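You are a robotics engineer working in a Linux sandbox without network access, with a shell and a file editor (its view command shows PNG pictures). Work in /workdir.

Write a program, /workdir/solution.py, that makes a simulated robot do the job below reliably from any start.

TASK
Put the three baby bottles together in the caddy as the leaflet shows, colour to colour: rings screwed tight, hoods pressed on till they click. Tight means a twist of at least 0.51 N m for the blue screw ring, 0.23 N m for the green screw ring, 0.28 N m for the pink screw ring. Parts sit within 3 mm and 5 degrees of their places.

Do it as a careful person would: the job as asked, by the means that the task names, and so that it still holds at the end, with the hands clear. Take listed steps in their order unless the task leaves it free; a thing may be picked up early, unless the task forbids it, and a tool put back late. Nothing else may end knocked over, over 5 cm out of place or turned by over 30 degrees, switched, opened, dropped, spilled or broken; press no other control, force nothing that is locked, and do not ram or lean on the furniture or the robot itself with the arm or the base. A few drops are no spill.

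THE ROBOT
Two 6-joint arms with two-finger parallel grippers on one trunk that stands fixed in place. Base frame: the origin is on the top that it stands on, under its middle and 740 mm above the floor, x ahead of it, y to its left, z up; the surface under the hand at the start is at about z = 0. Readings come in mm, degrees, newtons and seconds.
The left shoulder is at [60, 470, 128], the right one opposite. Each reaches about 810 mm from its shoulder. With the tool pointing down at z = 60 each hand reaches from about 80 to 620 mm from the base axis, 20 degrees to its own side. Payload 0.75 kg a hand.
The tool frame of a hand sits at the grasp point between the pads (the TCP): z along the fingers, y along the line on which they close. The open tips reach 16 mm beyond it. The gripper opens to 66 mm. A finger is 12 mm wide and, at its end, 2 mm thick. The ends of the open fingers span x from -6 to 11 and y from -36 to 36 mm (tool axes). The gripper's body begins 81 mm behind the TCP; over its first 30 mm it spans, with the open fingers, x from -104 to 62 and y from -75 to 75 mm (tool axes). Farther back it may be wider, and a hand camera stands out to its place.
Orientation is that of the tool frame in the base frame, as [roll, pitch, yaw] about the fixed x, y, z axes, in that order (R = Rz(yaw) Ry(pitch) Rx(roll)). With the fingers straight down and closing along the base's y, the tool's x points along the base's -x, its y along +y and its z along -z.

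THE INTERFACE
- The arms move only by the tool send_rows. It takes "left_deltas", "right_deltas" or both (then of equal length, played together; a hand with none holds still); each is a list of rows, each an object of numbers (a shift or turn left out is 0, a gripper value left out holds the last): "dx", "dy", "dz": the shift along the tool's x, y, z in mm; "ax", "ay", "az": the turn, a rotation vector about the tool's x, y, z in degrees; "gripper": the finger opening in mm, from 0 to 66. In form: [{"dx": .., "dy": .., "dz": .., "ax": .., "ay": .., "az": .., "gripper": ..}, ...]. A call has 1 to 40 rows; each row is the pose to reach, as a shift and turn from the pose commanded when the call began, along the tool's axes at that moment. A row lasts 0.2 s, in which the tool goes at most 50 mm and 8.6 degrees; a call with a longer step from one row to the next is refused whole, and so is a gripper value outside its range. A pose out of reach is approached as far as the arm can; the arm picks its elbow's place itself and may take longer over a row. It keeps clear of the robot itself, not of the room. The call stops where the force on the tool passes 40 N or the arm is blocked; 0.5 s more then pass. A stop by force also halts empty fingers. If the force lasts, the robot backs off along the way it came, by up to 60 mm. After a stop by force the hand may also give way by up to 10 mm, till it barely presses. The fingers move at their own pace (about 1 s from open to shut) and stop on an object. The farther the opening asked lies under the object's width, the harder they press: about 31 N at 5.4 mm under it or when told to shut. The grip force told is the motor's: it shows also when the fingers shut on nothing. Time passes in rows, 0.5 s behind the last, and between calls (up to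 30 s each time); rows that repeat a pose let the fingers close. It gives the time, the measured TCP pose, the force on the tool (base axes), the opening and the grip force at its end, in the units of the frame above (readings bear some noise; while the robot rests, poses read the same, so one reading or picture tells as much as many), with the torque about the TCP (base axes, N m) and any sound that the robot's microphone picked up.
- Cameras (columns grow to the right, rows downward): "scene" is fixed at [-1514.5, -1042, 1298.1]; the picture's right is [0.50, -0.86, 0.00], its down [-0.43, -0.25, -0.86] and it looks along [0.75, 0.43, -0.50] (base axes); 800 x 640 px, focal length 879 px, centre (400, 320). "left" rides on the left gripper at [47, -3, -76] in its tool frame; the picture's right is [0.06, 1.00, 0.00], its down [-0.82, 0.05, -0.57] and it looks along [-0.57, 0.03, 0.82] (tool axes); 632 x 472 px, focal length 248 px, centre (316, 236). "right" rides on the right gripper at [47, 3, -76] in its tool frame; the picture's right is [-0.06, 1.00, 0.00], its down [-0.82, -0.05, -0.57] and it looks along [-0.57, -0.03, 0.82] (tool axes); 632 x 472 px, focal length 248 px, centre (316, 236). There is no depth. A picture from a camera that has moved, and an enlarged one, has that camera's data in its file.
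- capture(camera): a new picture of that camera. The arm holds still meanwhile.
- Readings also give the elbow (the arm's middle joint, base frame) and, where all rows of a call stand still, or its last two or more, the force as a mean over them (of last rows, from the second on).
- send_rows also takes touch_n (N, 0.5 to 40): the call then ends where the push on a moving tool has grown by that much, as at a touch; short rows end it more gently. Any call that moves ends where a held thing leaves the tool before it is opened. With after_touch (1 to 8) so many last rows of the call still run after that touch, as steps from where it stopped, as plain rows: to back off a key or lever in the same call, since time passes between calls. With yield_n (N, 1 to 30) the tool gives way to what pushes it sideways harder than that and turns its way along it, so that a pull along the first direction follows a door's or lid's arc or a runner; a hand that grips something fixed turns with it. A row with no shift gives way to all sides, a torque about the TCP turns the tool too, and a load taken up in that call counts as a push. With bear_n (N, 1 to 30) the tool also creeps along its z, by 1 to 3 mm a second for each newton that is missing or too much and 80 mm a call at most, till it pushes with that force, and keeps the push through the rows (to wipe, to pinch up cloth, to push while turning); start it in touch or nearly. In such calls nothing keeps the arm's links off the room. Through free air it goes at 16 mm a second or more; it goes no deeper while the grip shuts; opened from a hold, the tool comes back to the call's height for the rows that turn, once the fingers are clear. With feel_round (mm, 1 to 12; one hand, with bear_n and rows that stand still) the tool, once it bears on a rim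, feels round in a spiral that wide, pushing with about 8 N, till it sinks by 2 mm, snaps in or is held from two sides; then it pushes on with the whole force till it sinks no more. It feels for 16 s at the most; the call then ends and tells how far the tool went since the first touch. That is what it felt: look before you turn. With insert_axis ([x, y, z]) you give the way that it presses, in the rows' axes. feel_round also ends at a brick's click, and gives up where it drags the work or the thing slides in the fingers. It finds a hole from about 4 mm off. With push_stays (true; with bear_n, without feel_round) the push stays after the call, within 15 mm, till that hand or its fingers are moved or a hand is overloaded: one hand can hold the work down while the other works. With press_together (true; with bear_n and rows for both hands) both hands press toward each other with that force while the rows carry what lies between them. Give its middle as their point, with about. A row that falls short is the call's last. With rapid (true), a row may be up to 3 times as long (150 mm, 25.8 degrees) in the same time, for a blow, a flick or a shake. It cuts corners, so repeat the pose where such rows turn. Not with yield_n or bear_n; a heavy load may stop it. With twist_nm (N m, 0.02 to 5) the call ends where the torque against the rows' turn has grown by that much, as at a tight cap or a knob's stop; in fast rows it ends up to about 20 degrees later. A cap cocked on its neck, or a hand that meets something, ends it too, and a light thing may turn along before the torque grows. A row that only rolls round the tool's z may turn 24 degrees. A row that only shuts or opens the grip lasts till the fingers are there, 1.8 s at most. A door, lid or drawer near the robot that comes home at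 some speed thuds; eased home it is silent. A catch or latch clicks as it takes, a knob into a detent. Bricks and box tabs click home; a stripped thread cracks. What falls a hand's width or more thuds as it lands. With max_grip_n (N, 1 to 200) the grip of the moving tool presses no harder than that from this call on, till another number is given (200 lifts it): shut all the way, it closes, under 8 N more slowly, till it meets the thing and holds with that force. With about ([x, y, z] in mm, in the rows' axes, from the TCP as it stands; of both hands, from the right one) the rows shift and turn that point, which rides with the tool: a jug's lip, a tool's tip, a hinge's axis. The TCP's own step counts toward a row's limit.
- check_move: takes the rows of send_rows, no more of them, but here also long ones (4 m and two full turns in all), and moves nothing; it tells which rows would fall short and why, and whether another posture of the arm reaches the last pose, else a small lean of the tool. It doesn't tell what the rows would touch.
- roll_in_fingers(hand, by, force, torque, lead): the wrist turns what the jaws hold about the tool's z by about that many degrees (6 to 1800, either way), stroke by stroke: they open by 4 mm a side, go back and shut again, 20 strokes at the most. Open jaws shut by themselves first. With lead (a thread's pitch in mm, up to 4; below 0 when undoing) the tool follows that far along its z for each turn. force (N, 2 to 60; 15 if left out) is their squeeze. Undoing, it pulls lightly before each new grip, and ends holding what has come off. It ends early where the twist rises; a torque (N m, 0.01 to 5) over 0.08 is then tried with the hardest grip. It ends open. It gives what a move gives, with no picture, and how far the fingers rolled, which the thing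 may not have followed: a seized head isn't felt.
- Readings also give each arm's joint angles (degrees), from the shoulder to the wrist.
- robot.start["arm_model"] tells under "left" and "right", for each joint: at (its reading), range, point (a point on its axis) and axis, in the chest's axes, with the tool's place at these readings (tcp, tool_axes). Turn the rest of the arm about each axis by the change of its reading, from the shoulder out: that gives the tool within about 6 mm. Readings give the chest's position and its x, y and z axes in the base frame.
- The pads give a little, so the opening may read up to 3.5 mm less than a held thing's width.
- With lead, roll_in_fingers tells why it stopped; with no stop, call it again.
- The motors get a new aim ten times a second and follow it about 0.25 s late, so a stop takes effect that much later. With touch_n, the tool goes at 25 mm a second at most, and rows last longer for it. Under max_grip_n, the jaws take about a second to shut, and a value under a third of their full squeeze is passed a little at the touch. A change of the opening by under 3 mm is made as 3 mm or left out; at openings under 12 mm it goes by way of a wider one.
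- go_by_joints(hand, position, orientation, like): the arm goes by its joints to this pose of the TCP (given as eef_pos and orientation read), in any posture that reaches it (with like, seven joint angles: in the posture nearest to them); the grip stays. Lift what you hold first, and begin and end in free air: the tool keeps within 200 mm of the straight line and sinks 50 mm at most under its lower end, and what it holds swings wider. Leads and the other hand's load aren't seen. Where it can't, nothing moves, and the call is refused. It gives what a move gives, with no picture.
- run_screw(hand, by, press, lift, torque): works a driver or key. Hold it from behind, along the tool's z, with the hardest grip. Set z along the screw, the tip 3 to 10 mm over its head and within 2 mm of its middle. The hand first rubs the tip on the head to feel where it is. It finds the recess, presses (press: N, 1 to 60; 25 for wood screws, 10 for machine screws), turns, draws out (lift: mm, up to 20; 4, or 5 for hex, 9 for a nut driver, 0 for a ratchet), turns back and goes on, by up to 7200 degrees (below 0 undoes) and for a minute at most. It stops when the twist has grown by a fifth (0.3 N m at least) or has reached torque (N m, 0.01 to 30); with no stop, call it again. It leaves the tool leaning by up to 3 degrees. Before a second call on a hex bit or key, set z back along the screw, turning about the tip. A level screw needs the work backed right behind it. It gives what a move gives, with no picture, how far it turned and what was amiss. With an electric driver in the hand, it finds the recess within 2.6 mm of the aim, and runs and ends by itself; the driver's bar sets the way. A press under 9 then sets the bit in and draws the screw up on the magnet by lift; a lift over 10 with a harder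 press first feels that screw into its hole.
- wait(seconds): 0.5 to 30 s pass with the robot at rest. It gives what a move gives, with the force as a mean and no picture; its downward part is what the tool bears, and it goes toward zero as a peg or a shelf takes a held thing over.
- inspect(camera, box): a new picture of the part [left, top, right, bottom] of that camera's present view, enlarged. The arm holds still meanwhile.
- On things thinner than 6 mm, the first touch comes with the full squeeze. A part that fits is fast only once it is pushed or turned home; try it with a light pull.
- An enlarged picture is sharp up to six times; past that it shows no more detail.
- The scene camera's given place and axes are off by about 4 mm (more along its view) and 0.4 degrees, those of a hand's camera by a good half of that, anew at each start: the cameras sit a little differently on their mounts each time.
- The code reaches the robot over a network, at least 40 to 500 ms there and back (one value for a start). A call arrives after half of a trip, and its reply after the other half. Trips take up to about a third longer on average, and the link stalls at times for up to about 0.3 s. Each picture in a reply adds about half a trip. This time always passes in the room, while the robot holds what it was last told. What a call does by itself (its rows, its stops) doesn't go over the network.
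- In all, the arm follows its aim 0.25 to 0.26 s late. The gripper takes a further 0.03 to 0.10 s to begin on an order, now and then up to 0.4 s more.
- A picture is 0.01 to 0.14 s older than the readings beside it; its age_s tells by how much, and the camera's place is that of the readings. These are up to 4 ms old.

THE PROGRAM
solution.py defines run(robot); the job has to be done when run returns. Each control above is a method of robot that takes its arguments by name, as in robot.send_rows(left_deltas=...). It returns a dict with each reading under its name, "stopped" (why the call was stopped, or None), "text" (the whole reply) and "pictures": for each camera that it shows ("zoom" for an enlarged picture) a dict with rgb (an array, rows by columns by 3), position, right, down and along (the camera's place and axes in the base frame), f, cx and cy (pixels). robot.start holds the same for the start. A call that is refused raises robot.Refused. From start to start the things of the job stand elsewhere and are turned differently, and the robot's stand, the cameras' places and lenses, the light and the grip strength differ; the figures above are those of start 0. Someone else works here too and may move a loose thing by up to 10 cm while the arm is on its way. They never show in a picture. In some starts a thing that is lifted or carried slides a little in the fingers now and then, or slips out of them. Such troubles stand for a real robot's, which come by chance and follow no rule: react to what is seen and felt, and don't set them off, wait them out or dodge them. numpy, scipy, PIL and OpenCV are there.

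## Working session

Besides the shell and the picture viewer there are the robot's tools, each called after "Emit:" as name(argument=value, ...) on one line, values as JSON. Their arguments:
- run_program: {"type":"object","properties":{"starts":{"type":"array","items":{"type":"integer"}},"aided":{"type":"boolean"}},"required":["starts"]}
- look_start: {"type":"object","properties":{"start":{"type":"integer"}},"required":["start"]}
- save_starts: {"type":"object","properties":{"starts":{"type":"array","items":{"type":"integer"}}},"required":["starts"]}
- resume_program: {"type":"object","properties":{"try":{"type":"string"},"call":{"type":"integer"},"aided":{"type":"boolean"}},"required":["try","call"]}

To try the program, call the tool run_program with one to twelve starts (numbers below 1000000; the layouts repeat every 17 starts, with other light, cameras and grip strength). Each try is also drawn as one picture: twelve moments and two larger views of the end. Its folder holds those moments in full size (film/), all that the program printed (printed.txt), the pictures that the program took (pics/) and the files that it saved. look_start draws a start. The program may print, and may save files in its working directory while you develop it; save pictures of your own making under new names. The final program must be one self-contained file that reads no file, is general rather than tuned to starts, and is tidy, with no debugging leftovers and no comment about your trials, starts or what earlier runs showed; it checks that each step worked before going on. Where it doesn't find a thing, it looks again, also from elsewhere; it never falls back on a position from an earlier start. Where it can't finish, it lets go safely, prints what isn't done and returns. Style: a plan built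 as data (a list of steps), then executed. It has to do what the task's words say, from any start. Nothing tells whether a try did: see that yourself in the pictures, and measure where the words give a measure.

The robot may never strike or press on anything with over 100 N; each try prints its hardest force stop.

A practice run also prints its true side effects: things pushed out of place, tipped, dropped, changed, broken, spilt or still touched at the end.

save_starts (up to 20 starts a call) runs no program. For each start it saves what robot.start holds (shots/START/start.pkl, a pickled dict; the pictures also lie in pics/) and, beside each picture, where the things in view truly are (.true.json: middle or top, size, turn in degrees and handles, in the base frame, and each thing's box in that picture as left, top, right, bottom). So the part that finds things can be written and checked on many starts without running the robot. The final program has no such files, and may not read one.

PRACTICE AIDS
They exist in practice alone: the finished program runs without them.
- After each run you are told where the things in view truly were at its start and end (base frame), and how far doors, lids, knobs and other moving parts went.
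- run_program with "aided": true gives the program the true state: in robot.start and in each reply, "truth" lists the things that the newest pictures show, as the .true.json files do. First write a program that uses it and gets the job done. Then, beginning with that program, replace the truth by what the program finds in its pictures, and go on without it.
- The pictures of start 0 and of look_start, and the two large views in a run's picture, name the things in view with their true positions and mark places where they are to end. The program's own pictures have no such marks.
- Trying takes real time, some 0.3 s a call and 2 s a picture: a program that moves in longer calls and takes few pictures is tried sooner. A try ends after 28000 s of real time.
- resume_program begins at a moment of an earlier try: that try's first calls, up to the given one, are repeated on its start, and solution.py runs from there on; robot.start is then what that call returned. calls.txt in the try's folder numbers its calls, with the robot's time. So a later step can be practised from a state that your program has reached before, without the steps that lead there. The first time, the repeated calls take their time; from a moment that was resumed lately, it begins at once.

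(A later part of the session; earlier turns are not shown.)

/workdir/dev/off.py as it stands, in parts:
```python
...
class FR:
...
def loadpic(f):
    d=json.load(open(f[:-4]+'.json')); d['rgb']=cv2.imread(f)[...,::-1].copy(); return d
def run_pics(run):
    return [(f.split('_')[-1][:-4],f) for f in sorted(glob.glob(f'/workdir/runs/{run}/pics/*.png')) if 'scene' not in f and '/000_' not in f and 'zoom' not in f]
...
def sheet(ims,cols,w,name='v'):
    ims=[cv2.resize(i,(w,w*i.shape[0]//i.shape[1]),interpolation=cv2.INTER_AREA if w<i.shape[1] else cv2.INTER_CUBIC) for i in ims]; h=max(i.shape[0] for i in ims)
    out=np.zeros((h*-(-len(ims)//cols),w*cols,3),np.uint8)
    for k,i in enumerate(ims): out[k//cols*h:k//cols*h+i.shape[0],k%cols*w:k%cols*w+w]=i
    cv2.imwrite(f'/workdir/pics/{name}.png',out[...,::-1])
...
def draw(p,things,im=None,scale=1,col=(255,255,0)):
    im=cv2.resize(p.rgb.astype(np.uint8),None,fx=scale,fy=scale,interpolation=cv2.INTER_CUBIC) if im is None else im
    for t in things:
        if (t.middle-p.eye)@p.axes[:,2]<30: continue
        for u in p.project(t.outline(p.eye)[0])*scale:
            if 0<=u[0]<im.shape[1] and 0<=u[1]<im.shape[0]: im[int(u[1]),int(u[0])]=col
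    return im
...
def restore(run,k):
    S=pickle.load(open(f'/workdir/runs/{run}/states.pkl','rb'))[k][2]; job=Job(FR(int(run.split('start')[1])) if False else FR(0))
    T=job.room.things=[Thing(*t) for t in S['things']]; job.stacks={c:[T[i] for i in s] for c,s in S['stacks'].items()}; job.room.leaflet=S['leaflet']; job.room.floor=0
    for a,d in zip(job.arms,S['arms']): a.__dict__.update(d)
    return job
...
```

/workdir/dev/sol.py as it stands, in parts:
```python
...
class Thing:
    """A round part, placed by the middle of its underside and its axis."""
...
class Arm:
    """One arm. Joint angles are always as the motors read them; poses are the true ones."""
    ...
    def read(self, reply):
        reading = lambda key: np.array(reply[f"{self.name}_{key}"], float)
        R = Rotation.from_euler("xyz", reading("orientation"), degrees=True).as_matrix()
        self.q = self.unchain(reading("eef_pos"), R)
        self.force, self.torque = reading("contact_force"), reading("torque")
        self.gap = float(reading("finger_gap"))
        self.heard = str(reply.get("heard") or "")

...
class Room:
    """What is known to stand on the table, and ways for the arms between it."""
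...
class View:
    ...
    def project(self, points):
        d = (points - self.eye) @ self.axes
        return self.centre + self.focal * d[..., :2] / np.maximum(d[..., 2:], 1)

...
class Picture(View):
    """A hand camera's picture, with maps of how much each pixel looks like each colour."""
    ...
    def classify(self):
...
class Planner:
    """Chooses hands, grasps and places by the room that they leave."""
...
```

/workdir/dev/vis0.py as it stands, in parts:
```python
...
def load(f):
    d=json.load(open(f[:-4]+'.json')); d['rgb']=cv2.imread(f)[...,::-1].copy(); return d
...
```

Emit:
run_program(starts=[102,103,104,105,106,107,108,109,110,111,112,113], aided=true)

```text
start 102: the program ran to its end; ended at 1068 s after 565 calls; force stops 0; side effects: none; picture: runs/043_start102/film.png
truly, at the start (base frame, mm): bottle caddy middle [179.0, 64.0, 17.0], turned -94.0 degrees; blue baby bottle middle [404.0, -413.0, 53.0], turned -61.0 degrees; bottle teat middle [111.0, 308.0, 20.0], turned -172.0 degrees; green baby bottle middle [567.0, -233.0, 53.0], turned -55.0 degrees; bottle teat middle [437.0, 55.0, 20.0], turned -22.0 degrees; pink baby bottle middle [398.0, -95.0, 53.0], turned 84.0 degrees; bottle teat middle [416.0, 457.0, 20.0], turned 168.0 degrees; blue screw ring middle [321.0, 123.0, 8.0], turned -83.0 degrees; blue bottle hood middle [328.0, -192.0, 26.0], turned 133.0 degrees; green screw ring middle [330.0, 293.0, 8.0], turned 136.0 degrees; green bottle hood middle [241.0, -318.0, 26.0], turned 53.0 degrees; pink screw ring middle [215.0, 333.0, 8.0], turned -87.0 degrees; pink bottle hood middle [88.0, -339.0, 26.0], turned -56.0 degrees; baby bottle leaflet middle [641.0, 96.0, 133.0], turned -94.0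 degrees
truly, at the end (base frame, mm): bottle caddy middle [174.0, 68.0, 17.0], turned -96.0 degrees; blue baby bottle middle [183.0, 152.0, 63.0], turned -68.0 degrees; green baby bottle middle [175.0, 68.0, 63.0], turned -67.0 degrees; pink baby bottle middle [166.0, -16.0, 63.0], turned 21.0 degrees; bottle teat middle [166.0, -15.0, 132.0], turned 2.0 degrees; blue screw ring middle [183.0, 152.0, 113.0], turned 80.0 degrees; blue bottle hood middle [183.0, 152.0, 135.0], turned 102.0 degrees; green screw ring middle [175.0, 68.0, 113.0], turned -26.0 degrees; green bottle hood middle [175.0, 68.0, 135.0], turned 63.0 degrees; pink screw ring middle [166.0, -16.0, 113.0], turned -156.0 degrees; pink bottle hood middle [88.0, -339.0, 26.0], turned -56.0 degrees
...................................................................................................................................................................................................................................................................................................................................................................................................................................................................................................................................................................................................................................................................................................................................................................................................................................................................................................................................................................................................................................................................................................................................................................................................................................................................................................................................................................................................................................................................................................................................................................................................................................................................................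.....................................................................................................................................................................................................................................................................................................................................................................................................................................................................................................................................................................................................................................................................................
RESULT 17 calls 565 real 2051 ['17@538 right hand was stopped: out of reach', '17@547 right hand was stopped: out of reach', '17@556 right hand was stopped: out of reach', '17@565 right hand was stopped: out of reach']

start 103: the program ran to its end; ended at 1125 s after 616 calls; force stops 0; side effects: none; picture: runs/043_start103/film.png
truly, at the start (base frame, mm): bottle caddy middle [410.0, -120.0, 17.0], turned 82.0 degrees; blue baby bottle middle [211.0, -388.0, 53.0], turned -100.0 degrees; bottle teat middle [350.0, 200.0, 20.0], turned -134.0 degrees; green baby bottle middle [262.0, 0.0, 53.0], turned 112.0 degrees; bottle teat middle [432.0, 118.0, 20.0], turned 159.0 degrees; pink baby bottle middle [318.0, -408.0, 53.0], turned 38.0 degrees; bottle teat middle [188.0, 33.0, 20.0], turned -171.0 degrees; blue screw ring middle [274.0, -247.0, 8.0], turned -178.0 degrees; blue bottle hood middle [186.0, -604.0, 26.0], turned 77.0 degrees; green screw ring middle [107.0, 146.0, 8.0], turned 60.0 degrees; green bottle hood middle [528.0, -329.0, 26.0], turned 97.0 degrees; pink screw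 ring middle [347.0, 287.0, 8.0], turned -138.0 degrees; pink bottle hood middle [341.0, -550.0, 26.0], turned 17.0 degrees; baby bottle leaflet middle [618.0, -64.0, 133.0], turned -83.0 degrees
truly, at the end (base frame, mm): bottle caddy middle [404.0, -126.0, 17.0], turned 81.0 degrees; blue baby bottle middle [391.0, -208.0, 63.0], turned -166.0 degrees; bottle teat middle [418.0, -42.0, 132.0], turned 137.0 degrees; green baby bottle middle [405.0, -125.0, 63.0], turned 14.0 degrees; bottle teat middle [404.0, -124.0, 132.0], turned 99.0 degrees; pink baby bottle middle [418.0, -43.0, 63.0], turned -77.0 degrees; bottle teat middle [392.0, -207.0, 132.0], turned 68.0 degrees; blue screw ring middle [391.0, -208.0, 113.0], turned -92.0 degrees; blue bottle hood middle [391.0, -208.0, 135.0], turned 147.0 degrees; green screw ring middle [405.0, -125.0, 113.0], turned -5.0 degrees; green bottle hood middle [405.0, -125.0, 135.0], turned 125.0 degrees; pink screw ring middle [418.0, -43.0, 113.0], turned -26.0 degrees; pink bottle hood middle [418.0, -43.0, 135.0], turned -159.0 degrees
.........................................................................................................................................................................................................................................................................................................................................................................................................................................................................................................................................................................................................................................................................................................................................................................................................................................................................................................................................................................................................................................................................................................................................................................................................................................................................................................................................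.................................................................................................................................................................................................................................................................................................................................................................................................................................................................................................................................................................................................................................................................................................................................................................................................................................................................................................................................................................................................................................................................................................................................................................................
RESULT DONE calls 616 real 2159 ['4@171 teat does not sit in its place']

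start 104: the simulator could not run this start; take another

start 105: the program ran to its end; ended at 227 s after 156 calls; force stops 0; side effects: none; picture: runs/043_start105/film.png
truly, at the start (base frame, mm): bottle caddy middle [273.0, -8.0, 17.0], turned -1.0 degrees; blue baby bottle middle [278.0, -378.0, 53.0], turned 47.0 degrees; bottle teat middle [429.0, 282.0, 20.0], turned 145.0 degrees; green baby bottle middle [383.0, -159.0, 53.0], turned -60.0 degrees; bottle teat middle [219.0, 300.0, 20.0], turned 3.0 degrees; pink baby bottle middle [52.0, -313.0, 53.0], turned 37.0 degrees; bottle teat middle [175.0, 386.0, 20.0], turned -20.0 degrees; blue screw ring middle [417.0, 101.0, 8.0], turned -160.0 degrees; blue bottle hood middle [289.0, -166.0, 26.0], turned 155.0 degrees; green screw ring middle [284.0, 135.0, 8.0], turned 54.0 degrees; green bottle hood middle [365.0, -418.0, 26.0], turned 71.0 degrees; pink screw ring middle [328.0, 219.0, 8.0], turned 153.0 degrees; pink bottle hood middle [565.0, -250.0, 26.0], turned 148.0 degrees; baby bottle leaflet middle [611.0, 34.0, 133.0], turned -93.0 degrees
truly, at the end (base frame, mm): bottle caddy middle [273.0, -8.0, 17.0], turned -2.0 degrees; blue baby bottle middle [189.0, -5.0, 63.0], turned 117.0 degrees; bottle teat middle [429.0, 282.0, 20.0], turned 145.0 degrees; green baby bottle middle [273.0, -8.0, 63.0], turned -1.0 degrees; bottle teat middle [219.0, 300.0, 20.0], turned 3.0 degrees; pink baby bottle middle [52.0, -313.0, 53.0], turned 37.0 degrees; bottle teat middle [175.0, 386.0, 20.0], turned -20.0 degrees; blue screw ring middle [417.0, 101.0, 8.0], turned -160.0 degrees; blue bottle hood middle [289.0, -166.0, 26.0], turned 155.0 degrees; green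 screw ring middle [284.0, 135.0, 8.0], turned 54.0 degrees; green bottle hood middle [365.0, -418.0, 26.0], turned 71.0 degrees; pink screw ring middle [328.0, 219.0, 8.0], turned 153.0 degrees
.............................................................................................................................................................................................................................................................................................................................................................................................................................................................................................................................................................................................................................................................................................................................................................................................................................................................................................................................................................................................................................................................................................................................................................................................................................................................................................................................................................................................................................................................................................................................................................................................................................................................................................................................................................................................................................................................................................................................................................................................................................................................................................................................................................................................................................................................................................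.................................................................................
RESULT 3 calls 156 real 826 ['3@117 right hand was stopped: out of reach', '3@130 right hand was stopped: out of reach', '3@143 right hand was stopped: out of reach', '3@156 right hand was stopped: out of reach']

start 106: the simulator could not run this start; take another

start 107: the program did not end by itself; ended at 64 s after 56 calls; force stops 0; side effects: none; picture: runs/043_start107/film.png
truly, at the start (base frame, mm): bottle caddy middle [326.0, 41.0, 17.0], turned -92.0 degrees; blue baby bottle middle [443.0, -196.0, 53.0], turned 68.0 degrees; bottle teat middle [213.0, 8.0, 20.0], turned 43.0 degrees; green baby bottle middle [381.0, -305.0, 53.0], turned -104.0 degrees; bottle teat middle [279.0, 407.0, 20.0], turned 153.0 degrees; pink baby bottle middle [383.0, -416.0, 53.0], turned -57.0 degrees; bottle teat middle [358.0, 469.0, 20.0], turned 51.0 degrees; blue bottle hood middle [229.0, -108.0, 26.0], turned -173.0 degrees; green screw ring middle [442.0, 78.0, 8.0], turned -13.0 degrees; green bottle hood middle [180.0, -191.0, 26.0], turned 43.0 degrees; pink screw ring middle [425.0, 314.0, 8.0], turned -177.0 degrees; pink bottle hood middle [293.0, -210.0, 26.0], turned 145.0 degrees; baby bottle leaflet middle [621.0, 123.0, 133.0], turned -100.0 degrees
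truly, at the end (base frame, mm): bottle caddy middle [326.0, 41.0, 17.0], turned -92.0 degrees; blue baby bottle middle [443.0, -196.0, 53.0], turned 68.0 degrees; bottle teat middle [213.0, 8.0, 20.0], turned 43.0 degrees; green baby bottle middle [381.0, -305.0, 53.0], turned -104.0 degrees; bottle teat middle [279.0, 407.0, 20.0], turned 153.0 degrees; pink baby bottle middle [383.0, -416.0, 53.0], turned -57.0 degrees; bottle teat middle [358.0, 469.0, 20.0], turned 51.0 degrees; blue bottle hood middle [229.0, -108.0, 26.0], turned -173.0 degrees; green screw ring middle [442.0, 78.0, 8.0], turned -13.0 degrees; green bottle hood middle [180.0, -191.0, 26.0], turned 43.0 degrees; pink screw ring middle [425.0, 314.0, 8.0], turned -177.0 degrees; pink bottle hood middle [293.0, -210.0, 26.0], turned 145.0 degrees
== 0 look_around [] n=0 real 0

start 108: the program ran to its end; ended at 338 s after 219 calls; force stops 0; side effects: none; picture: runs/043_start108/film.png
truly, at the start (base frame, mm): bottle caddy middle [195.0, 26.0, 17.0], turned -13.0 degrees; blue baby bottle middle [288.0, -187.0, 53.0], turned 160.0 degrees; bottle teat middle [97.0, 305.0, 20.0], turned -95.0 degrees; green baby bottle middle [322.0, -86.0, 53.0], turned -101.0 degrees; bottle teat middle [432.0, 434.0, 20.0], turned -22.0 degrees; pink baby bottle middle [230.0, -85.0, 53.0], turned 168.0 degrees; bottle teat middle [115.0, 141.0, 20.0], turned -78.0 degrees; blue screw ring middle [344.0, 363.0, 8.0], turned -40.0 degrees; blue bottle hood middle [197.0, 143.0, 26.0], turned 103.0 degrees; green screw ring middle [369.0, 124.0, 8.0], turned -7.0 degrees; green bottle hood middle [152.0, -266.0, 26.0], turned 47.0 degrees; pink screw ring middle [287.0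, 169.0, 8.0], turned 9.0 degrees; pink bottle hood middle [108.0, -149.0, 26.0], turned 94.0 degrees; baby bottle leaflet middle [575.0, 49.0, 133.0], turned -101.0 degrees
truly, at the end (base frame, mm): bottle caddy middle [195.0, 26.0, 17.0], turned -13.0 degrees; blue baby bottle middle [113.0, 46.0, 63.0], turned -121.0 degrees; bottle teat middle [195.0, 26.0, 134.0], turned -76.0 degrees; green baby bottle middle [194.0, 26.0, 63.0], turned -94.0 degrees; pink baby bottle middle [278.0, 8.0, 63.0], turned 138.0 degrees; bottle teat middle [115.0, 45.0, 133.0], turned -78.0 degrees; blue screw ring middle [344.0, 363.0, 8.0], turned -40.0 degrees; blue bottle hood middle [197.0, 143.0, 26.0], turned 103.0 degrees; green screw ring middle [369.0, 124.0, 8.0], turned -7.0 degrees; green bottle hood middle [152.0, -266.0, 26.0], turned 47.0 degrees; pink screw ring middle [287.0, 169.0, 8.0], turned 9.0 degrees; pink bottle hood middle [108.0, -149.0, 26.0], turned 94.0 degrees; baby bottle leaflet middle [575.0, 49.0, 133.0], turned -101.0 degrees
...............................................................................................................................................................................................................................................................................................................................................................................................................................................................................................................................................................................................................................................................................................................................................................................................................................................................................................................................................................................................................................................................................................................................................................................................................................................................................................................................................................................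.............................................................................................................................................................................................................................................................................................................................................................................................................................................................................................................................................................................................................................................................................................................................................................................................................................................................................................................................................................................................................................
RESULT 5 calls 219 real 964 ['5@198 teat does not sit in its place', '5@205 left hand cannot reach there', '5@212 left hand cannot reach there', '5@219 left hand cannot reach there']

start 109: the simulator could not run this start; take another

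start 110: the simulator could not run this start; take another

start 111: the program did not end by itself; ended at 68 s after 56 calls; force stops 0; side effects: none; picture: runs/043_start111/film.png
truly, at the start (base frame, mm): bottle caddy middle [327.0, -43.0, 17.0], turned -93.0 degrees; blue baby bottle middle [427.0, -244.0, 53.0], turned 98.0 degrees; bottle teat middle [340.0, 215.0, 20.0], turned -154.0 degrees; green baby bottle middle [130.0, -202.0, 53.0], turned -36.0 degrees; bottle teat middle [216.0, 15.0, 20.0], turned 57.0 degrees; pink baby bottle middle [245.0, -244.0, 53.0], turned 32.0 degrees; bottle teat middle [407.0, 417.0, 20.0], turned -174.0 degrees; blue screw ring middle [361.0, 301.0, 8.0], turned 77.0 degrees; blue bottle hood middle [175.0, -81.0, 26.0], turned -27.0 degrees; green screw ring middle [104.0, 271.0, 8.0], turned 130.0 degrees; green bottle hood middle [213.0, -458.0, 26.0], turned -8.0 degrees; pink screw ring middle [295.0, 142.0, 8.0], turned 19.0 degrees; pink bottle hood middle [515.0, -369.0, 26.0], turned -154.0 degrees; baby bottle leaflet middle [580.0, -39.0, 133.0], turned -89.0 degrees
truly, at the end (base frame, mm): bottle caddy middle [327.0, -43.0, 17.0], turned -93.0 degrees; blue baby bottle middle [427.0, -244.0, 53.0], turned 98.0 degrees; bottle teat middle [340.0, 215.0, 20.0], turned -154.0 degrees; green baby bottle middle [130.0, -202.0, 53.0], turned -36.0 degrees; bottle teat middle [216.0, 15.0, 20.0], turned 57.0 degrees; pink baby bottle middle [245.0, -244.0, 53.0], turned 32.0 degrees; bottle teat middle [407.0, 417.0, 20.0], turned -174.0 degrees; blue screw ring middle [361.0, 301.0, 8.0], turned 77.0 degrees; blue bottle hood middle [175.0, -81.0, 26.0], turned -27.0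 degrees; green screw ring middle [104.0, 271.0, 8.0], turned 130.0 degrees; green bottle hood middle [213.0, -458.0, 26.0], turned -8.0 degrees; pink screw ring middle [295.0, 142.0, 8.0], turned 19.0 degrees; pink bottle hood middle [515.0, -369.0, 26.0], turned -154.0 degrees
== 0 look_around [] n=0 real 0

start 112: the simulator could not run this start; take another

start 113: the program ran to its end; ended at 805 s after 484 calls; force stops 0; side effects: none; picture: runs/043_start113/film.png
truly, at the start (base frame, mm): bottle caddy middle [323.0, -52.0, 17.0], turned 95.0 degrees; blue baby bottle middle [97.0, -64.0, 53.0], turned -156.0 degrees; bottle teat middle [291.0, 297.0, 20.0], turned -58.0 degrees; green baby bottle middle [332.0, 183.0, 53.0], turned -47.0 degrees; pink baby bottle middle [450.0, -261.0, 53.0], turned 13.0 degrees; bottle teat middle [411.0, 36.0, 20.0], turned -97.0 degrees; blue screw ring middle [101.0, 300.0, 8.0], turned 88.0 degrees; blue bottle hood middle [50.0, -269.0, 26.0], turned 56.0 degrees; green screw ring middle [419.0, 419.0, 8.0], turned -77.0 degrees; green bottle hood middle [453.0, -367.0, 26.0], turned -118.0 degrees; pink screw ring middle [409.0, 320.0, 8.0], turned 18.0 degrees; pink bottle hood middle [235.0, -338.0, 26.0], turned 145.0 degrees; baby bottle leaflet middle [614.0, 137.0, 133.0], turned -91.0 degrees
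truly, at the end (base frame, mm): bottle caddy middle [320.0, -53.0, 17.0], turned 97.0 degrees; blue baby bottle middle [330.0, -136.0, 63.0], turned -2.0 degrees; bottle teat middle [308.0, 31.0, 133.0], turned -77.0 degrees; green baby bottle middle [320.0, -52.0, 63.0], turned -139.0 degrees; bottle teat middle [319.0, -53.0, 132.0], turned 102.0 degrees; pink baby bottle middle [310.0, 30.0, 63.0], turned 76.0 degrees; bottle teat middle [331.0, -136.0, 132.0], turned 154.0 degrees; blue screw ring middle [330.0, -136.0, 113.0], turned -159.0 degrees; blue bottle hood middle [50.0, -269.0, 26.0], turned 56.0 degrees; green screw ring middle [320.0, -52.0, 113.0], turned 102.0 degrees; green bottle hood middle [453.0, -367.0, 26.0], turned -118.0 degrees; pink screw ring middle [310.0, 30.0, 119.0], turned -21.0 degrees; pink bottle hood middle [235.0, -338.0, 26.0], turned 145.0 degrees; baby bottle leaflet middle [614.0, 137.0, 133.0], turned -91.0 degrees
.............................................................................................................................................................................................................................................................................................................................................................................................................................................................................................................................................................................................................................................................................................................................................................................................................................................................................................................................................................................................................................................................................................................................................................................................................................................................................................................................................................................................................................................................................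...............................................................................................................................................................................................................................................................................................................................................................................................................................................................................................................................................................................................................................................................................................................................................................................................................................................................................................................................................................................................................
RESULT 12 calls 484 real 1728 ['5@202 teat does not sit in its place', '8@342 blue ring is not tight']
```

```bash
cd /workdir; free -m; cat /sys/fs/cgroup/memory.max /sys/fs/cgroup/memory.events 2>/dev/null; nproc; ls runs | grep 043; ls -la runs/043_start107 runs/043_start111; tail -3 runs/043_start107/calls.txt; cat runs/043_start107/printed.txt; grep -h "^== [12] " runs/043*/printed.txt; tail -c 1200 runs/043_start113/printed.txt | cut -c1-200; grep -v '^\.\.\.' runs/043_start113/printed.txt | tail -22 | cut -c1-200; df -h /workdir | tail -1; du -sh runs
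```

```text
               total        used        free      shared  buff/cache   available
Mem:            3984         339        3677          13         184        3645
Swap:              0           0           0
2
043_start102
043_start103
043_start104
043_start105
043_start106
043_start107
043_start108
043_start109
043_start110
043_start111
043_start112
043_start113
runs/043_start107:
total 1180
drwxr-xr-x  4 agent agent    4096 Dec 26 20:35 .
drwxr-xr-x 63 agent agent    4096 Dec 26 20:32 ..
-rw-r--r--  1 agent agent    1091 Jan  1  1970 calls.txt
drwxr-xr-x  2 agent agent    4096 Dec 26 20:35 film
-rw-r--r--  1 agent agent 1092373 Jan  1  1970 film.png
drwxr-xr-x  2 agent agent    4096 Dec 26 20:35 pics
-rw-r--r--  1 agent agent      31 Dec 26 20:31 printed.txt
-rw-r--r--  1 agent agent   86962 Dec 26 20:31 solution.py

runs/043_start111:
total 1204
drwxr-xr-x  4 agent agent    4096 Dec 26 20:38 .
drwxr-xr-x 63 agent agent    4096 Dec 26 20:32 ..
-rw-r--r--  1 agent agent    1094 Jan  1  1970 calls.txt
drwxr-xr-x  2 agent agent    4096 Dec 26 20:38 film
-rw-r--r--  1 agent agent 1115644 Jan  1  1970 film.png
drwxr-xr-x  2 agent agent    4096 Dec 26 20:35 pics
-rw-r--r--  1 agent agent      31 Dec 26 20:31 printed.txt
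-rw-r--r--  1 agent agent   86962 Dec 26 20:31 solution.py
54 62.0 s check_move
55 64.0 s send_rows
56 64.1 s capture
== 0 look_around [] n=0 real 0
== 1 put ['bottle', 'blue'] n=56 real 638
== 2 put ['bottle', 'green'] n=83 real 707
== 1 put ['bottle', 'blue'] n=56 real 640
== 2 put ['bottle', 'green'] n=81 real 700
== 1 put ['bottle', 'blue'] n=56 real 657
== 2 put ['bottle', 'green'] n=81 real 709
== 1 put ['bottle', 'blue'] n=56 real 468
== 2 put ['bottle', 'green'] n=83 real 734
== 1 put ['bottle', 'blue'] n=56 real 449
== 2 put ['bottle', 'green'] n=82 real 713
........................................................................................................................................................................................................
RESULT 12 calls 484 real 1728 ['5@202 teat does not sit in its place', '8@342 blue ring is not tight']
Traceback (most recent call last):
  File "solution.py", line 1711, in run
    try: getattr(job,action)(*args); break
         ~~~~~~~~~~~~~~~~~~~^^^^^^^
  File "solution.py", line 1560, in tighten
    self.locate(self.look(arm), stack)
    ~~~~~~~~~~~^^^^^^^^^^^^^^^^^^^^^^^
  File "solution.py", line 1313, in locate
    fit = picture.fit(things, self.room.standing(*things) + picture.held, give=(6, 6, 0.5), sway=(0.2, 0.2, 5))
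  File "solution.py", line 1657, in w
    r=f(s,*a,**k); x=show(s,r,*a,**k)
  File "solution.py", line 709, in fit
    points, pixels, normals, owner, whole = self.contour(moved, others)
                                            ~~~~~~~~~~~~^^^^^^^^^^^^^^^
  File "solution.py", line 618, in contour
    points, outward = thing.outline(self.eye, 1.2 * norm(thing.middle - self.eye) / 200 + 0.6)
                      ~~~~~~~~~~~~~^^^^^^^^^^^^^^^^^^^^^^^^^^^^^^^^^^^^^^^^^^^^^^^^^^^^^^^^^^^
  File "solution.py", line 165, in outline
    a = np.linspace(0, 360, int(2 * np.pi * corner[0] / step), endpoint=False)
                            ~~~^^^^^^^^^^^^^^^^^^^^^^^^^^^^^^
ValueError: cannot convert float NaN to integer
RESULT 12 calls 484 real 1728 ['5@202 teat does not sit in its place', '8@342 blue ring is not tight']
/dev/vda        252G  2.3G   79G   3% /
638M	runs
```

```bash
cd /workdir; dmesg 2>/dev/null | grep -i "killed process" | tail -8 | cut -c1-200; ls runs/043_start104 runs/043_start106; cat runs/043_start104/printed.txt; cat > dev/t14.py <<'EOF'
import sys,time,resource,cProfile,pstats; sys.path.insert(0,'/workdir/dev')
from off import *
rss=lambda:resource.getrusage(0).ru_maxrss//1024
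print('import',rss())
run=sys.argv[1]; r=FR(0); arms={h:Arm(r,h) for h in('left','right')}
P=[Picture(arms[h],loadpic(f)) for h,f in run_pics(run)[:16]]; print('pics',rss())
room=Room(list(arms.values())); t0=time.process_time(); pr=cProfile.Profile(); pr.runcall(survey,room,P); print('survey',rss(),time.process_time()-t0,len(room.things))
pstats.Stats(pr).sort_stats('cumtime').print_stats(22)
EOF
python3 dev/t14.py 043_start102 | cut -c1-150; env | grep -i thread
```

```text
runs/043_start104:
pics
printed.txt
solution.py

runs/043_start106:
pics
printed.txt
solution.py
== 0 look_around [] n=0 real 0
import 90
pics 239
survey 447 19.469752504000002 15
         9028743 function calls (9028128 primitive calls) in 17.190 seconds

   Ordered by: cumulative time
   List reduced from 384 to 22 due to restriction <22>

   ncalls  tottime  percall  cumtime  percall filename:lineno(function)
        1    0.003    0.003   17.190   17.190 /workdir/dev/sol.py:970(survey)
      459    0.475    0.001    9.985    0.022 /workdir/dev/sol.py:694(fit)
      162    0.018    0.000    9.453    0.058 /workdir/dev/sol.py:781(sightings)
     2910    0.259    0.000    6.962    0.002 /workdir/dev/sol.py:612(contour)
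        1    0.001    0.001    6.893    6.893 /workdir/dev/sol.py:919(find_coloured)
     2910    0.934    0.000    5.138    0.002 /workdir/dev/sol.py:146(outline)
    18974    2.065    0.000    3.144    0.000 /workdir/dev/sol.py:131(hides)
        2    0.004    0.002    2.991    1.495 /workdir/dev/sol.py:856(calibrate)
      927    0.145    0.000    2.903    0.003 /workdir/dev/sol.py:764(overlap)
        1    0.000    0.000    2.572    2.572 /workdir/dev/sol.py:940(find_teats)
     5597    0.452    0.000    2.489    0.000 /workdir/dev/sol.py:879(misses)
```

```bash
cd /workdir; python3 - <<'EOF'
import pickle,re
for run,ns in (('043_start102',range(530,539)),('043_start105',range(108,118))):
    for l in pickle.load(open(f'/workdir/runs/{run}/log.pkl','rb')):
        if l['n'] in ns:
            r=l['reply']; t=r['text']
            print(l['n'],l['name'],r.get('right_eef_pos'),r.get('right_orientation'),r.get('right_joint angles'),[x for x in t.split('\n') if not re.match('left_|right_|chest|time_s|truth',x)][:3])
EOF
grep -v '^\.\.\.' runs/043_start102/printed.txt | grep -A8 "== 17" | cut -c1-200; grep -v '^\.\.\.' runs/043_start105/printed.txt | grep -A8 "== 3" | cut -c1-200
```

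```text
530 check_move None None None ['every row is in reach']
531 send_rows [336.9, -494.5, 272.5] [179.9, -14.1, 174.9] [-5.1, -5.8, 0.0, 89.4, 0.1, 110.6, 0.0] ["left joints allow a turn about the tool's z of: [160.0, -180.0]"]
532 send_rows [336.8, -494.5, 272.6] [179.9, -14.1, 174.9] [-5.2, -5.9, 0.0, 89.4, 0.1, 110.6, 0.0] ["left joints allow a turn about the tool's z of: [170.0, -170.0]"]
533 check_move None None None ['every row is in reach']
534 send_rows [217.7, -327.1, 147.4] [166.2, 7.9, -49.4] [36.1, -15.7, 0.0, 123.8, 6.5, 86.4, -96.8] ["right joints allow a turn about the tool's z of: [270.0, -70.0]"]
535 send_rows [104.7, -323.5, 80.0] [-179.1, 17.3, 28.9] [60.3, -21.9, 0.0, 143.7, 10.1, 72.9, -152.8] ["right joints allow a turn about the tool's z of: [320.0, -20.0]"]
536 capture None None None ['taken']
537 send_rows [102.6, -323.7, 71.6] [-179.0, 17.2, 29.3] [60.9, -21.0, 0.0, 144.9, 10.4, 70.7, -152.9] ["right joints allow a turn about the tool's z of: [320.0, -20.0]"]
538 send_rows [98.8, -325.3, 60.4] [-178.9, 17.3, 29.2] [61.5, -20.0, 0.0, 146.7, 10.9, 67.8, -152.9] ["right hand out of reach, approached as far as the arm can: row 2 (row 2: the arm would meet the robot's body; short by 9.0 mm and 0.0 degrees)", "right joints allow a turn about the tool's z of: [0.0, -20.0]"]
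108 capture None None None ['taken']
109 check_move None None None ['every row is in reach']
110 send_rows [78.5, -312.6, 135.8] [177.3, 19.7, 8.2] [64.6, -28.1, 0.0, 136.9, 14.8, 84.8, -127.3] ["right joints allow a turn about the tool's z of: [300.0, -40.0]"]
111 capture None None None ['taken']
112 send_rows [75.3, -313.6, 128.5] [177.4, 19.9, 8.0] [65.0, -28.1, 0.0, 138.5, 15.2, 83.2, -127.1] ["right joints allow a turn about the tool's z of: [300.0, -40.0]"]
113 send_rows [68.5, -315.9, 108.1] [177.5, 19.6, 8.2] [66.9, -27.4, 0.0, 142.1, 15.6, 78.3, -126.7] ["right joints allow a turn about the tool's z of: [300.0, -40.0]"]
114 capture None None None ['taken']
115 send_rows [64.5, -315.4, 101.2] [177.2, 19.7, 8.2] [68.1, -26.6, 0.0, 143.1, 15.9, 76.7, -126.1] ["right joints allow a turn about the tool's z of: [300.0, -40.0]"]
116 send_rows [58.4, -316.4, 82.5] [177.6, 19.8, 8.8] [69.7, -25.1, 0.0, 146.1, 16.8, 71.8, -126.6] ["right joints allow a turn about the tool's z of: [300.0, -40.0]"]
117 send_rows [58.3, -316.5, 80.4] [177.6, 19.8, 8.7] [69.7, -24.9, 0.0, 146.4, 16.8, 71.3, -126.7] ["right hand out of reach, approached as far as the arm can: row 1 (row 1: the arm would meet the robot's body; short by 6.0 mm and 0.0 degrees)", "right joints allow a turn about the tool's z of: [20.0, -40.0]"]
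== 17 put ['hood', 'pink'] n=529 real 1985
  [536] fit hood locate sup 0.99 seen 1.00 d [ 1.5  0.1 -0.2] -> [  82.6 -338.6   24.9] tilt 0.1 | [88.0, -339.0, 26.0] yaw -56.0 tilt 0
TROUBLE 538 the right hand was stopped: out of reach
  [545] fit hood locate sup 0.99 seen 1.00 d [-0.1 -0.1 -0.3] -> [  82.4 -338.7   24.8] tilt 0.1 | [88.0, -339.0, 26.0] yaw -56.0 tilt 0
TROUBLE 547 the right hand was stopped: out of reach
  [554] fit hood locate sup 0.98 seen 1.00 d [ 0.1  0.  -0.3] -> [  82.5 -338.7   24.8] tilt 0.1 | [88.0, -339.0, 26.0] yaw -56.0 tilt 0
TROUBLE 556 the right hand was stopped: out of reach
  [563] fit hood locate sup 0.99 seen 1.00 d [-0.3  0.  -0.2] -> [  82.2 -338.7   24.9] tilt 0.1 | [88.0, -339.0, 26.0] yaw -56.0 tilt 0
TROUBLE 565 the right hand was stopped: out of reach
== 3 put ['bottle', 'pink'] n=108 real 762
  [111] fit bottle locate sup 0.91 seen 1.00 d [-1.6  0.   0.3] -> [  54.3 -311.3   53.1] tilt 0.0 | [52.0, -313.0, 53.0] yaw 37.0 tilt 0
  [114] fit bottle locate sup 0.92 seen 1.00 d [-0.   0.2  0.5] -> [  54.3 -311.1   53.3] tilt 0.1 | [52.0, -313.0, 53.0] yaw 37.0 tilt 0
TROUBLE 117 the right hand was stopped: out of reach
  [124] fit bottle locate sup 0.89 seen 1.00 d [-0.1 -0.2  0.3] -> [  54.3 -311.3   53.1] tilt 0.0 | [52.0, -313.0, 53.0] yaw 37.0 tilt 0
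  [127] fit bottle locate sup 0.90 seen 1.00 d [-0.1  0.3  0.3] -> [  54.3 -311.    53.2] tilt 0.0 | [52.0, -313.0, 53.0] yaw 37.0 tilt 0
TROUBLE 130 the right hand was stopped: out of reach
  [137] fit bottle locate sup 0.89 seen 1.00 d [ 0.1 -0.1  0.2] -> [  54.4 -311.2   53.1] tilt 0.0 | [52.0, -313.0, 53.0] yaw 37.0 tilt 0
  [140] fit bottle locate sup 0.90 seen 1.00 d [0.  0.2 0.4] -> [  54.4 -310.9   53.2] tilt 0.0 | [52.0, -313.0, 53.0] yaw 37.0 tilt 0
```

```bash
cd /workdir; grep -v '^\.\.\.' runs/043_start108/printed.txt | grep -A24 "== 5" | cut -c1-190; grep -A22 "== 4" runs/043_start103/printed.txt | cut -c1-190;  grep -A22 "== 5" runs/043_start113/printed.txt | cut -c1-190
```

```text
== 5 put ['teat', 'green'] n=168 real 899
  [171] fit teat locate sup 1.00 seen 1.00 d [ 0.4  0.2 -0.1] -> [ 95.5 305.7  19.4] tilt 0.1 | [97.0, 305.0, 20.0] yaw -95.0 tilt 0
  [174] fit teat locate sup 0.95 seen 1.00 d [ 0.4  0.2 -0.2] -> [ 95.9 305.9  19.3] tilt 0.1 | [97.0, 305.0, 20.0] yaw -95.0 tilt 0
  [179] picked teat left lean 10 gap 18.1 | [98.0, 305.0, 55.0] yaw -95.0 tilt 0
  [182] fit teat see_load sup 0.87 seen 0.69 d [-0.9 -0.4  0.6] -> [176.4  15.6 184.1] tilt 0.4 | [177.0, 15.0, 185.0] yaw -75.0 tilt 0
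  [182] load [176.4  15.6 184.1] tilt 0.4 gap 18.1
  [182] fit bottle locate sup 0.58 seen 0.96 d [ 0.2 -0.3 -0. ] -> [194.2  26.9  62.8] tilt 0.1 | [194.0, 26.0, 63.0] yaw -94.0 tilt 0
  [186] down 3 at [194.5  27.1 115. ] F [ 0.4 -3.1  7.3] | [197.0, 26.0, 135.0] yaw -75.0 tilt 1
  [187] down 2 at [194.9  26.5 113.7] F [  6.3 -14.6   6.6] | [197.0, 25.0, 134.0] yaw -75.0 tilt 5
  [189] placed teat at [194.3  27.  132.5] | [195.0, 26.0, 134.0] yaw -76.0 tilt 10
  [192] fit teat locate sup 0.62 seen 1.00 d [0.9 0.6 0. ] -> [195.2  27.5 132.5] tilt 0.0 | [195.0, 26.0, 134.0] yaw -76.0 tilt 10
  [192] fit teat check_top sup 0.80 seen 0.97 d [ 0.5 -0.6  1.2] -> [195.7  27.  133.7] tilt 9.1 | [195.0, 26.0, 134.0] yaw -76.0 tilt 10
  [195] fit teat locate sup 0.76 seen 1.00 d [-1.6  1.  -0. ] -> [193.3  28.5 132.5] tilt 0.2 | [195.0, 26.0, 134.0] yaw -76.0 tilt 10
  [195] fit teat check_top sup 0.82 seen 1.00 d [ 0.4 -0.9  2.2] -> [194.   27.7 134.7] tilt 7.9 | [195.0, 26.0, 134.0] yaw -76.0 tilt 10
  [198] fit teat locate sup 0.60 seen 0.81 d [-1.3 -2.1  0.1] -> [192.2  26.3 132.6] tilt 0.1 | [195.0, 26.0, 134.0] yaw -76.0 tilt 10
  [198] fit teat check_top sup 0.87 seen 0.96 d [ 0.6 -0.9  0.3] -> [192.9  25.6 132.8] tilt 6.8 | [195.0, 26.0, 134.0] yaw -76.0 tilt 10
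TROUBLE 198 the teat does not sit in its place
TROUBLE 205 the left hand cannot reach there
TROUBLE 212 the left hand cannot reach there
TROUBLE 219 the left hand cannot reach there
TROUBLE the left hand cannot reach there
Traceback (most recent call last):
  File "solution.py", line 1711, in run
    try: getattr(job,action)(*args); break
         ~~~~~~~~~~~~~~~~~~~^^^^^^^
== 4 put ['teat', 'blue'] n=139 real 812
  [142] fit teat locate sup 1.00 seen 1.00 d [-0.7  1.1 -0. ] -> [192.3  32.8  19.5] tilt 0.0 | [188.0, 33.0, 20.0] yaw -171.0 tilt 0
  [145] fit teat locate sup 1.00 seen 1.00 d [ 0.2 -0.1  0. ] -> [192.5  32.7  19.5] tilt 0.0 | [188.0, 33.0, 20.0] yaw -171.0 tilt 0
  [150] picked teat right lean 10 gap 18.2 | [188.0, 33.0, 60.0] yaw -171.0 tilt 0
  [153] fit teat see_load sup 0.56 seen 0.69 d [ 0.8 -0.6  0.2] -> [ 388.9 -189.1  185.3] tilt 1.0 | [386.0, -189.0, 187.0] yaw 160.0 tilt 0
  [153] load [ 387.3 -186.7  185.8] tilt 11.1 gap 18.2
  [153] fit bottle locate sup 0.77 seen 1.00 d [-0.7  0.6  0. ] -> [ 402.  -204.8   62.9] tilt 0.0 | [399.0, -203.0, 63.0] yaw -91.0 tilt 0
  [156] fit teat see_load sup 0.74 seen 0.56 d [-0.1 -0.1 -0. ] -> [ 416.  -171.3  159.5] tilt 0.3 | [415.0, -173.0, 161.0] yaw 160.0 tilt 11
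  [156] load [ 416.4 -171.   153.5] tilt 6.5 gap 18.2
  [156] fit bottle locate sup 0.77 seen 1.00 d [-0.  -0.4 -0. ] -> [ 402.  -205.1   62.8] tilt 0.2 | [399.0, -203.0, 63.0] yaw -91.0 tilt 0
  [160] down 3 at [ 402.3 -204.2  112.5] F [2.  1.6 5.9] | [398.0, -205.0, 141.0] yaw 161.0 tilt 17
  [162] placed teat at [ 402.  -205.3  132.5] | [398.0, -201.0, 134.0] yaw 159.0 tilt 32
  [165] fit teat locate sup 0.69 seen 1.00 d [ 0.5 -0.4  0.1] -> [ 402.7 -205.6  132.6] tilt 0.1 | [398.0, -201.0, 134.0] yaw 159.0 tilt 32
  [165] fit teat check_top sup 0.53 seen 1.00 d [-1.8 -0.1  6.7] -> [ 400.6 -205.8  139.2] tilt 2.6 | [398.0, -201.0, 134.0] yaw 159.0 tilt 32
  [168] fit teat locate sup 0.71 seen 1.00 d [0.9 0.2 0.2] -> [ 403.2 -205.2  132.7] tilt 0.1 | [398.0, -201.0, 134.0] yaw 159.0 tilt 32
  [168] fit teat check_top sup 0.49 seen 1.00 d [ 0.4 -0.7  3.1] -> [ 403.7 -206.2  135.6] tilt 1.6 | [398.0, -201.0, 134.0] yaw 159.0 tilt 32
  [171] fit teat locate sup 0.70 seen 1.00 d [-0.2 -1.2 -0. ] -> [ 403.1 -206.6  132.5] tilt 0.0 | [398.0, -201.0, 134.0] yaw 159.0 tilt 32
  [171] fit teat check_top sup 0.58 seen 1.00 d [ 0.6 -0.   3.5] -> [ 403.7 -206.7  136. ] tilt 1.2 | [398.0, -201.0, 134.0] yaw 159.0 tilt 32
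TROUBLE 171 the teat does not sit in its place
  [177] notice teat True [ 400.4 -201.9  136.8] axis [-0.26  0.46  0.85] | [398.0, -201.0, 134.0] yaw 159.0 tilt 32
  [180] fit teat locate sup 0.97 seen 1.00 d [ 1.4 -1.7 -0. ] -> [ 401.8 -203.6  136.8] tilt 31.8 | [398.0, -201.0, 134.0] yaw 159.0 tilt 32
  [183] fit teat locate sup 0.92 seen 1.00 d [-0.1 -0.  -0.1] -> [ 401.7 -203.6  136.7] tilt 31.8 | [398.0, -201.0, 134.0] yaw 159.0 tilt 32
  [188] picked teat right lean -20 gap 18.2 | [395.0, -199.0, 174.0] yaw 159.0 tilt 32
== 5 put ['teat', 'green'] n=172 real 886
  [175] fit teat locate sup 1.00 seen 1.00 d [ 1.  -0.7 -0.2] -> [138.8  20.4  19.3] tilt 0.0 | [137.0, 20.0, 20.0] yaw 129.0 tilt 0
  [178] fit teat locate sup 0.94 seen 1.00 d [-0.2 -0.1 -0.4] -> [138.6  20.3  19.1] tilt 0.0 | [137.0, 20.0, 20.0] yaw 129.0 tilt 0
  [183] picked teat left lean 20 gap 18.4 | [139.0, 20.0, 58.0] yaw 129.0 tilt 0
  [186] fit teat see_load sup 0.79 seen 0.67 d [-0.2 -1.3  0.5] -> [295.3 -41.8 184. ] tilt 0.3 | [295.0, -41.0, 185.0] yaw 179.0 tilt 0
  [186] load [295.3 -41.8 184. ] tilt 0.3 gap 18.4
  [186] fit bottle locate sup 0.76 seen 0.88 d [ 0.7 -1.1  0.1] -> [325.3 -51.3  62.9] tilt 0.1 | [324.0, -53.0, 63.0] yaw -67.0 tilt 0
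  [190] down 3 at [325.6 -51.1 114.4] F [ 15.3 -23.1   4.2] | [326.0, -50.0, 135.0] yaw 179.0 tilt 1
  [191] down 2 at [325.  -50.3 114.5] F [ 15.2 -22.8   5.7] | [325.0, -50.0, 136.0] yaw 179.0 tilt 0
  [193] placed teat at [325.2 -51.3 132.5] | [324.0, -52.0, 134.0] yaw 177.0 tilt 8
  [196] fit teat locate sup 0.67 seen 1.00 d [0.2 0.7 0.1] -> [325.4 -50.8 132.6] tilt 0.1 | [324.0, -52.0, 134.0] yaw 177.0 tilt 8
  [196] fit teat check_top sup 0.79 seen 1.00 d [0.5 0.1 1.5] -> [325.8 -50.5 134. ] tilt 6.3 | [324.0, -52.0, 134.0] yaw 177.0 tilt 8
  [199] fit teat locate sup 0.58 seen 1.00 d [-1.5 -0.  -0. ] -> [323.8 -50.7 132.5] tilt 0.0 | [324.0, -52.0, 134.0] yaw 177.0 tilt 8
  [199] fit teat check_top sup 0.68 seen 0.99 d [0.2 0.3 1.6] -> [324.  -50.3 134.1] tilt 8.7 | [324.0, -52.0, 134.0] yaw 177.0 tilt 8
  [202] fit teat locate sup 0.54 seen 1.00 d [ 0.3  0.  -0.1] -> [324.  -50.7 132.4] tilt 0.1 | [324.0, -52.0, 134.0] yaw 177.0 tilt 8
  [202] fit teat check_top sup 0.71 seen 0.98 d [0.2 0.3 1.8] -> [324.3 -50.3 134.3] tilt 8.9 | [324.0, -52.0, 134.0] yaw 177.0 tilt 8
TROUBLE 202 the teat does not sit in its place
  [208] notice teat True [324.  -50.1 134.5] axis [-0.15 -0.08  0.99] | [324.0, -52.0, 134.0] yaw 177.0 tilt 8
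  [213] fit teat locate sup 0.99 seen 1.00 d [ 2.  -0.7  0.1] -> [325.9 -50.8 134.6] tilt 9.6 | [324.0, -52.0, 134.0] yaw 177.0 tilt 8
  [216] fit teat locate sup 0.95 seen 1.00 d [ 0.5 -0.5  0.1] -> [326.2 -51.  134.6] tilt 9.7 | [324.0, -52.0, 134.0] yaw 177.0 tilt 8
  [221] picked teat right lean 10 gap 18.5 | [324.0, -52.0, 171.0] yaw 177.0 tilt 7
  [224] fit teat see_load sup 0.84 seen 0.69 d [0.9 0.7 2.2] -> [343.1 -40.4 188. ] tilt 1.6 | [341.0, -41.0, 189.0] yaw 176.0 tilt 2
  [224] load [343.1 -40.4 188. ] tilt 1.6 gap 18.5
```

```bash
cd /workdir; cat >> dev/off.py <<'EOF'
def context(run,n):
    st=pickle.load(open(f'/workdir/runs/{run}/states.pkl','rb')); k=max(k for k in st if st[k][0]<=n)
    job=restore(run,k); job.planner=Planner(job.room)
    for t,l in zip(job.room.things,st[k][2].get('lost',[])): t.lost=l
    L={l['n']:l for l in pickle.load(open(f'/workdir/runs/{run}/log.pkl','rb'))}
    last=max((m for m in L if m<=n and 'left_eef_pos' in L[m]['reply']),default=None)
    if last:
        for a in job.arms: a.read(L[last]['reply'])
    return job,L
def shot(run,n):
    job,L=context(run,n); caps=[m for m in L if L[m]['name']=='capture']
    h,fn=run_pics(run)[-len(caps):][caps.index(n)]; p=Picture(job.arms[h=='right'],loadpic(fn)); p.classify()
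    return job,p,[f for f in pickle.load(open(f'/workdir/runs/{run}/fits.pkl','rb')) if f['n']==n]
def zoom(p,things,centre,half=90,scale=3):
    im=draw(p,things,scale=scale); im=cv2.copyMakeBorder(im,*[half*scale]*4,0); c=(np.clip(p.project(centre),0,2*p.centre)*scale).astype(int)
    return im[c[1]:c[1]+2*half*scale,c[0]:c[0]+2*half*scale]
EOF
cat > dev/see.py <<'EOF'
import sys; sys.path.insert(0,'/workdir/dev')
from off import *
# see.py who half run:n ...   overlay of the best fit of that kind
who,half=sys.argv[1],int(sys.argv[2]); ims=[]
for a in sys.argv[3:]:
    run,n=a.split(':'); job,p,F=shot(run,int(n)); F=[f for f in F if f['who']==who]
    print(a,[round(f['sup'],2) for f in F])
    for f in ([F[0]] if len(F)==1 else [F[0],max(F[1:],key=lambda f:f['sup'])]):
        T=[Thing(*t) for t in f['got']]; ims.append(zoom(p,T,T[-1].middle,half))
sheet(ims,min(len(ims),4),330)
EOF
python3 dev/see.py see_load 80 043_start103:153 043_start103:156 043_start113:186 043_start108:182
```

```text
043_start103:153 [np.float64(0.56), np.float64(0.49), np.float64(0.79), np.float64(0.57), np.float64(0.69), np.float64(0.5), np.float64(0.75), np.float64(0.48)]
043_start103:156 [np.float64(0.74), np.float64(0.75), np.float64(0.88), np.float64(0.65), np.float64(0.7), np.float64(0.49), np.float64(0.76), np.float64(0.61)]
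043_start113:186 [np.float64(0.79), np.float64(0.83), np.float64(0.77), np.float64(0.69), np.float64(0.72), np.float64(0.65), np.float64(0.67), np.float64(0.56)]
043_start108:182 [np.float64(0.87)]
```

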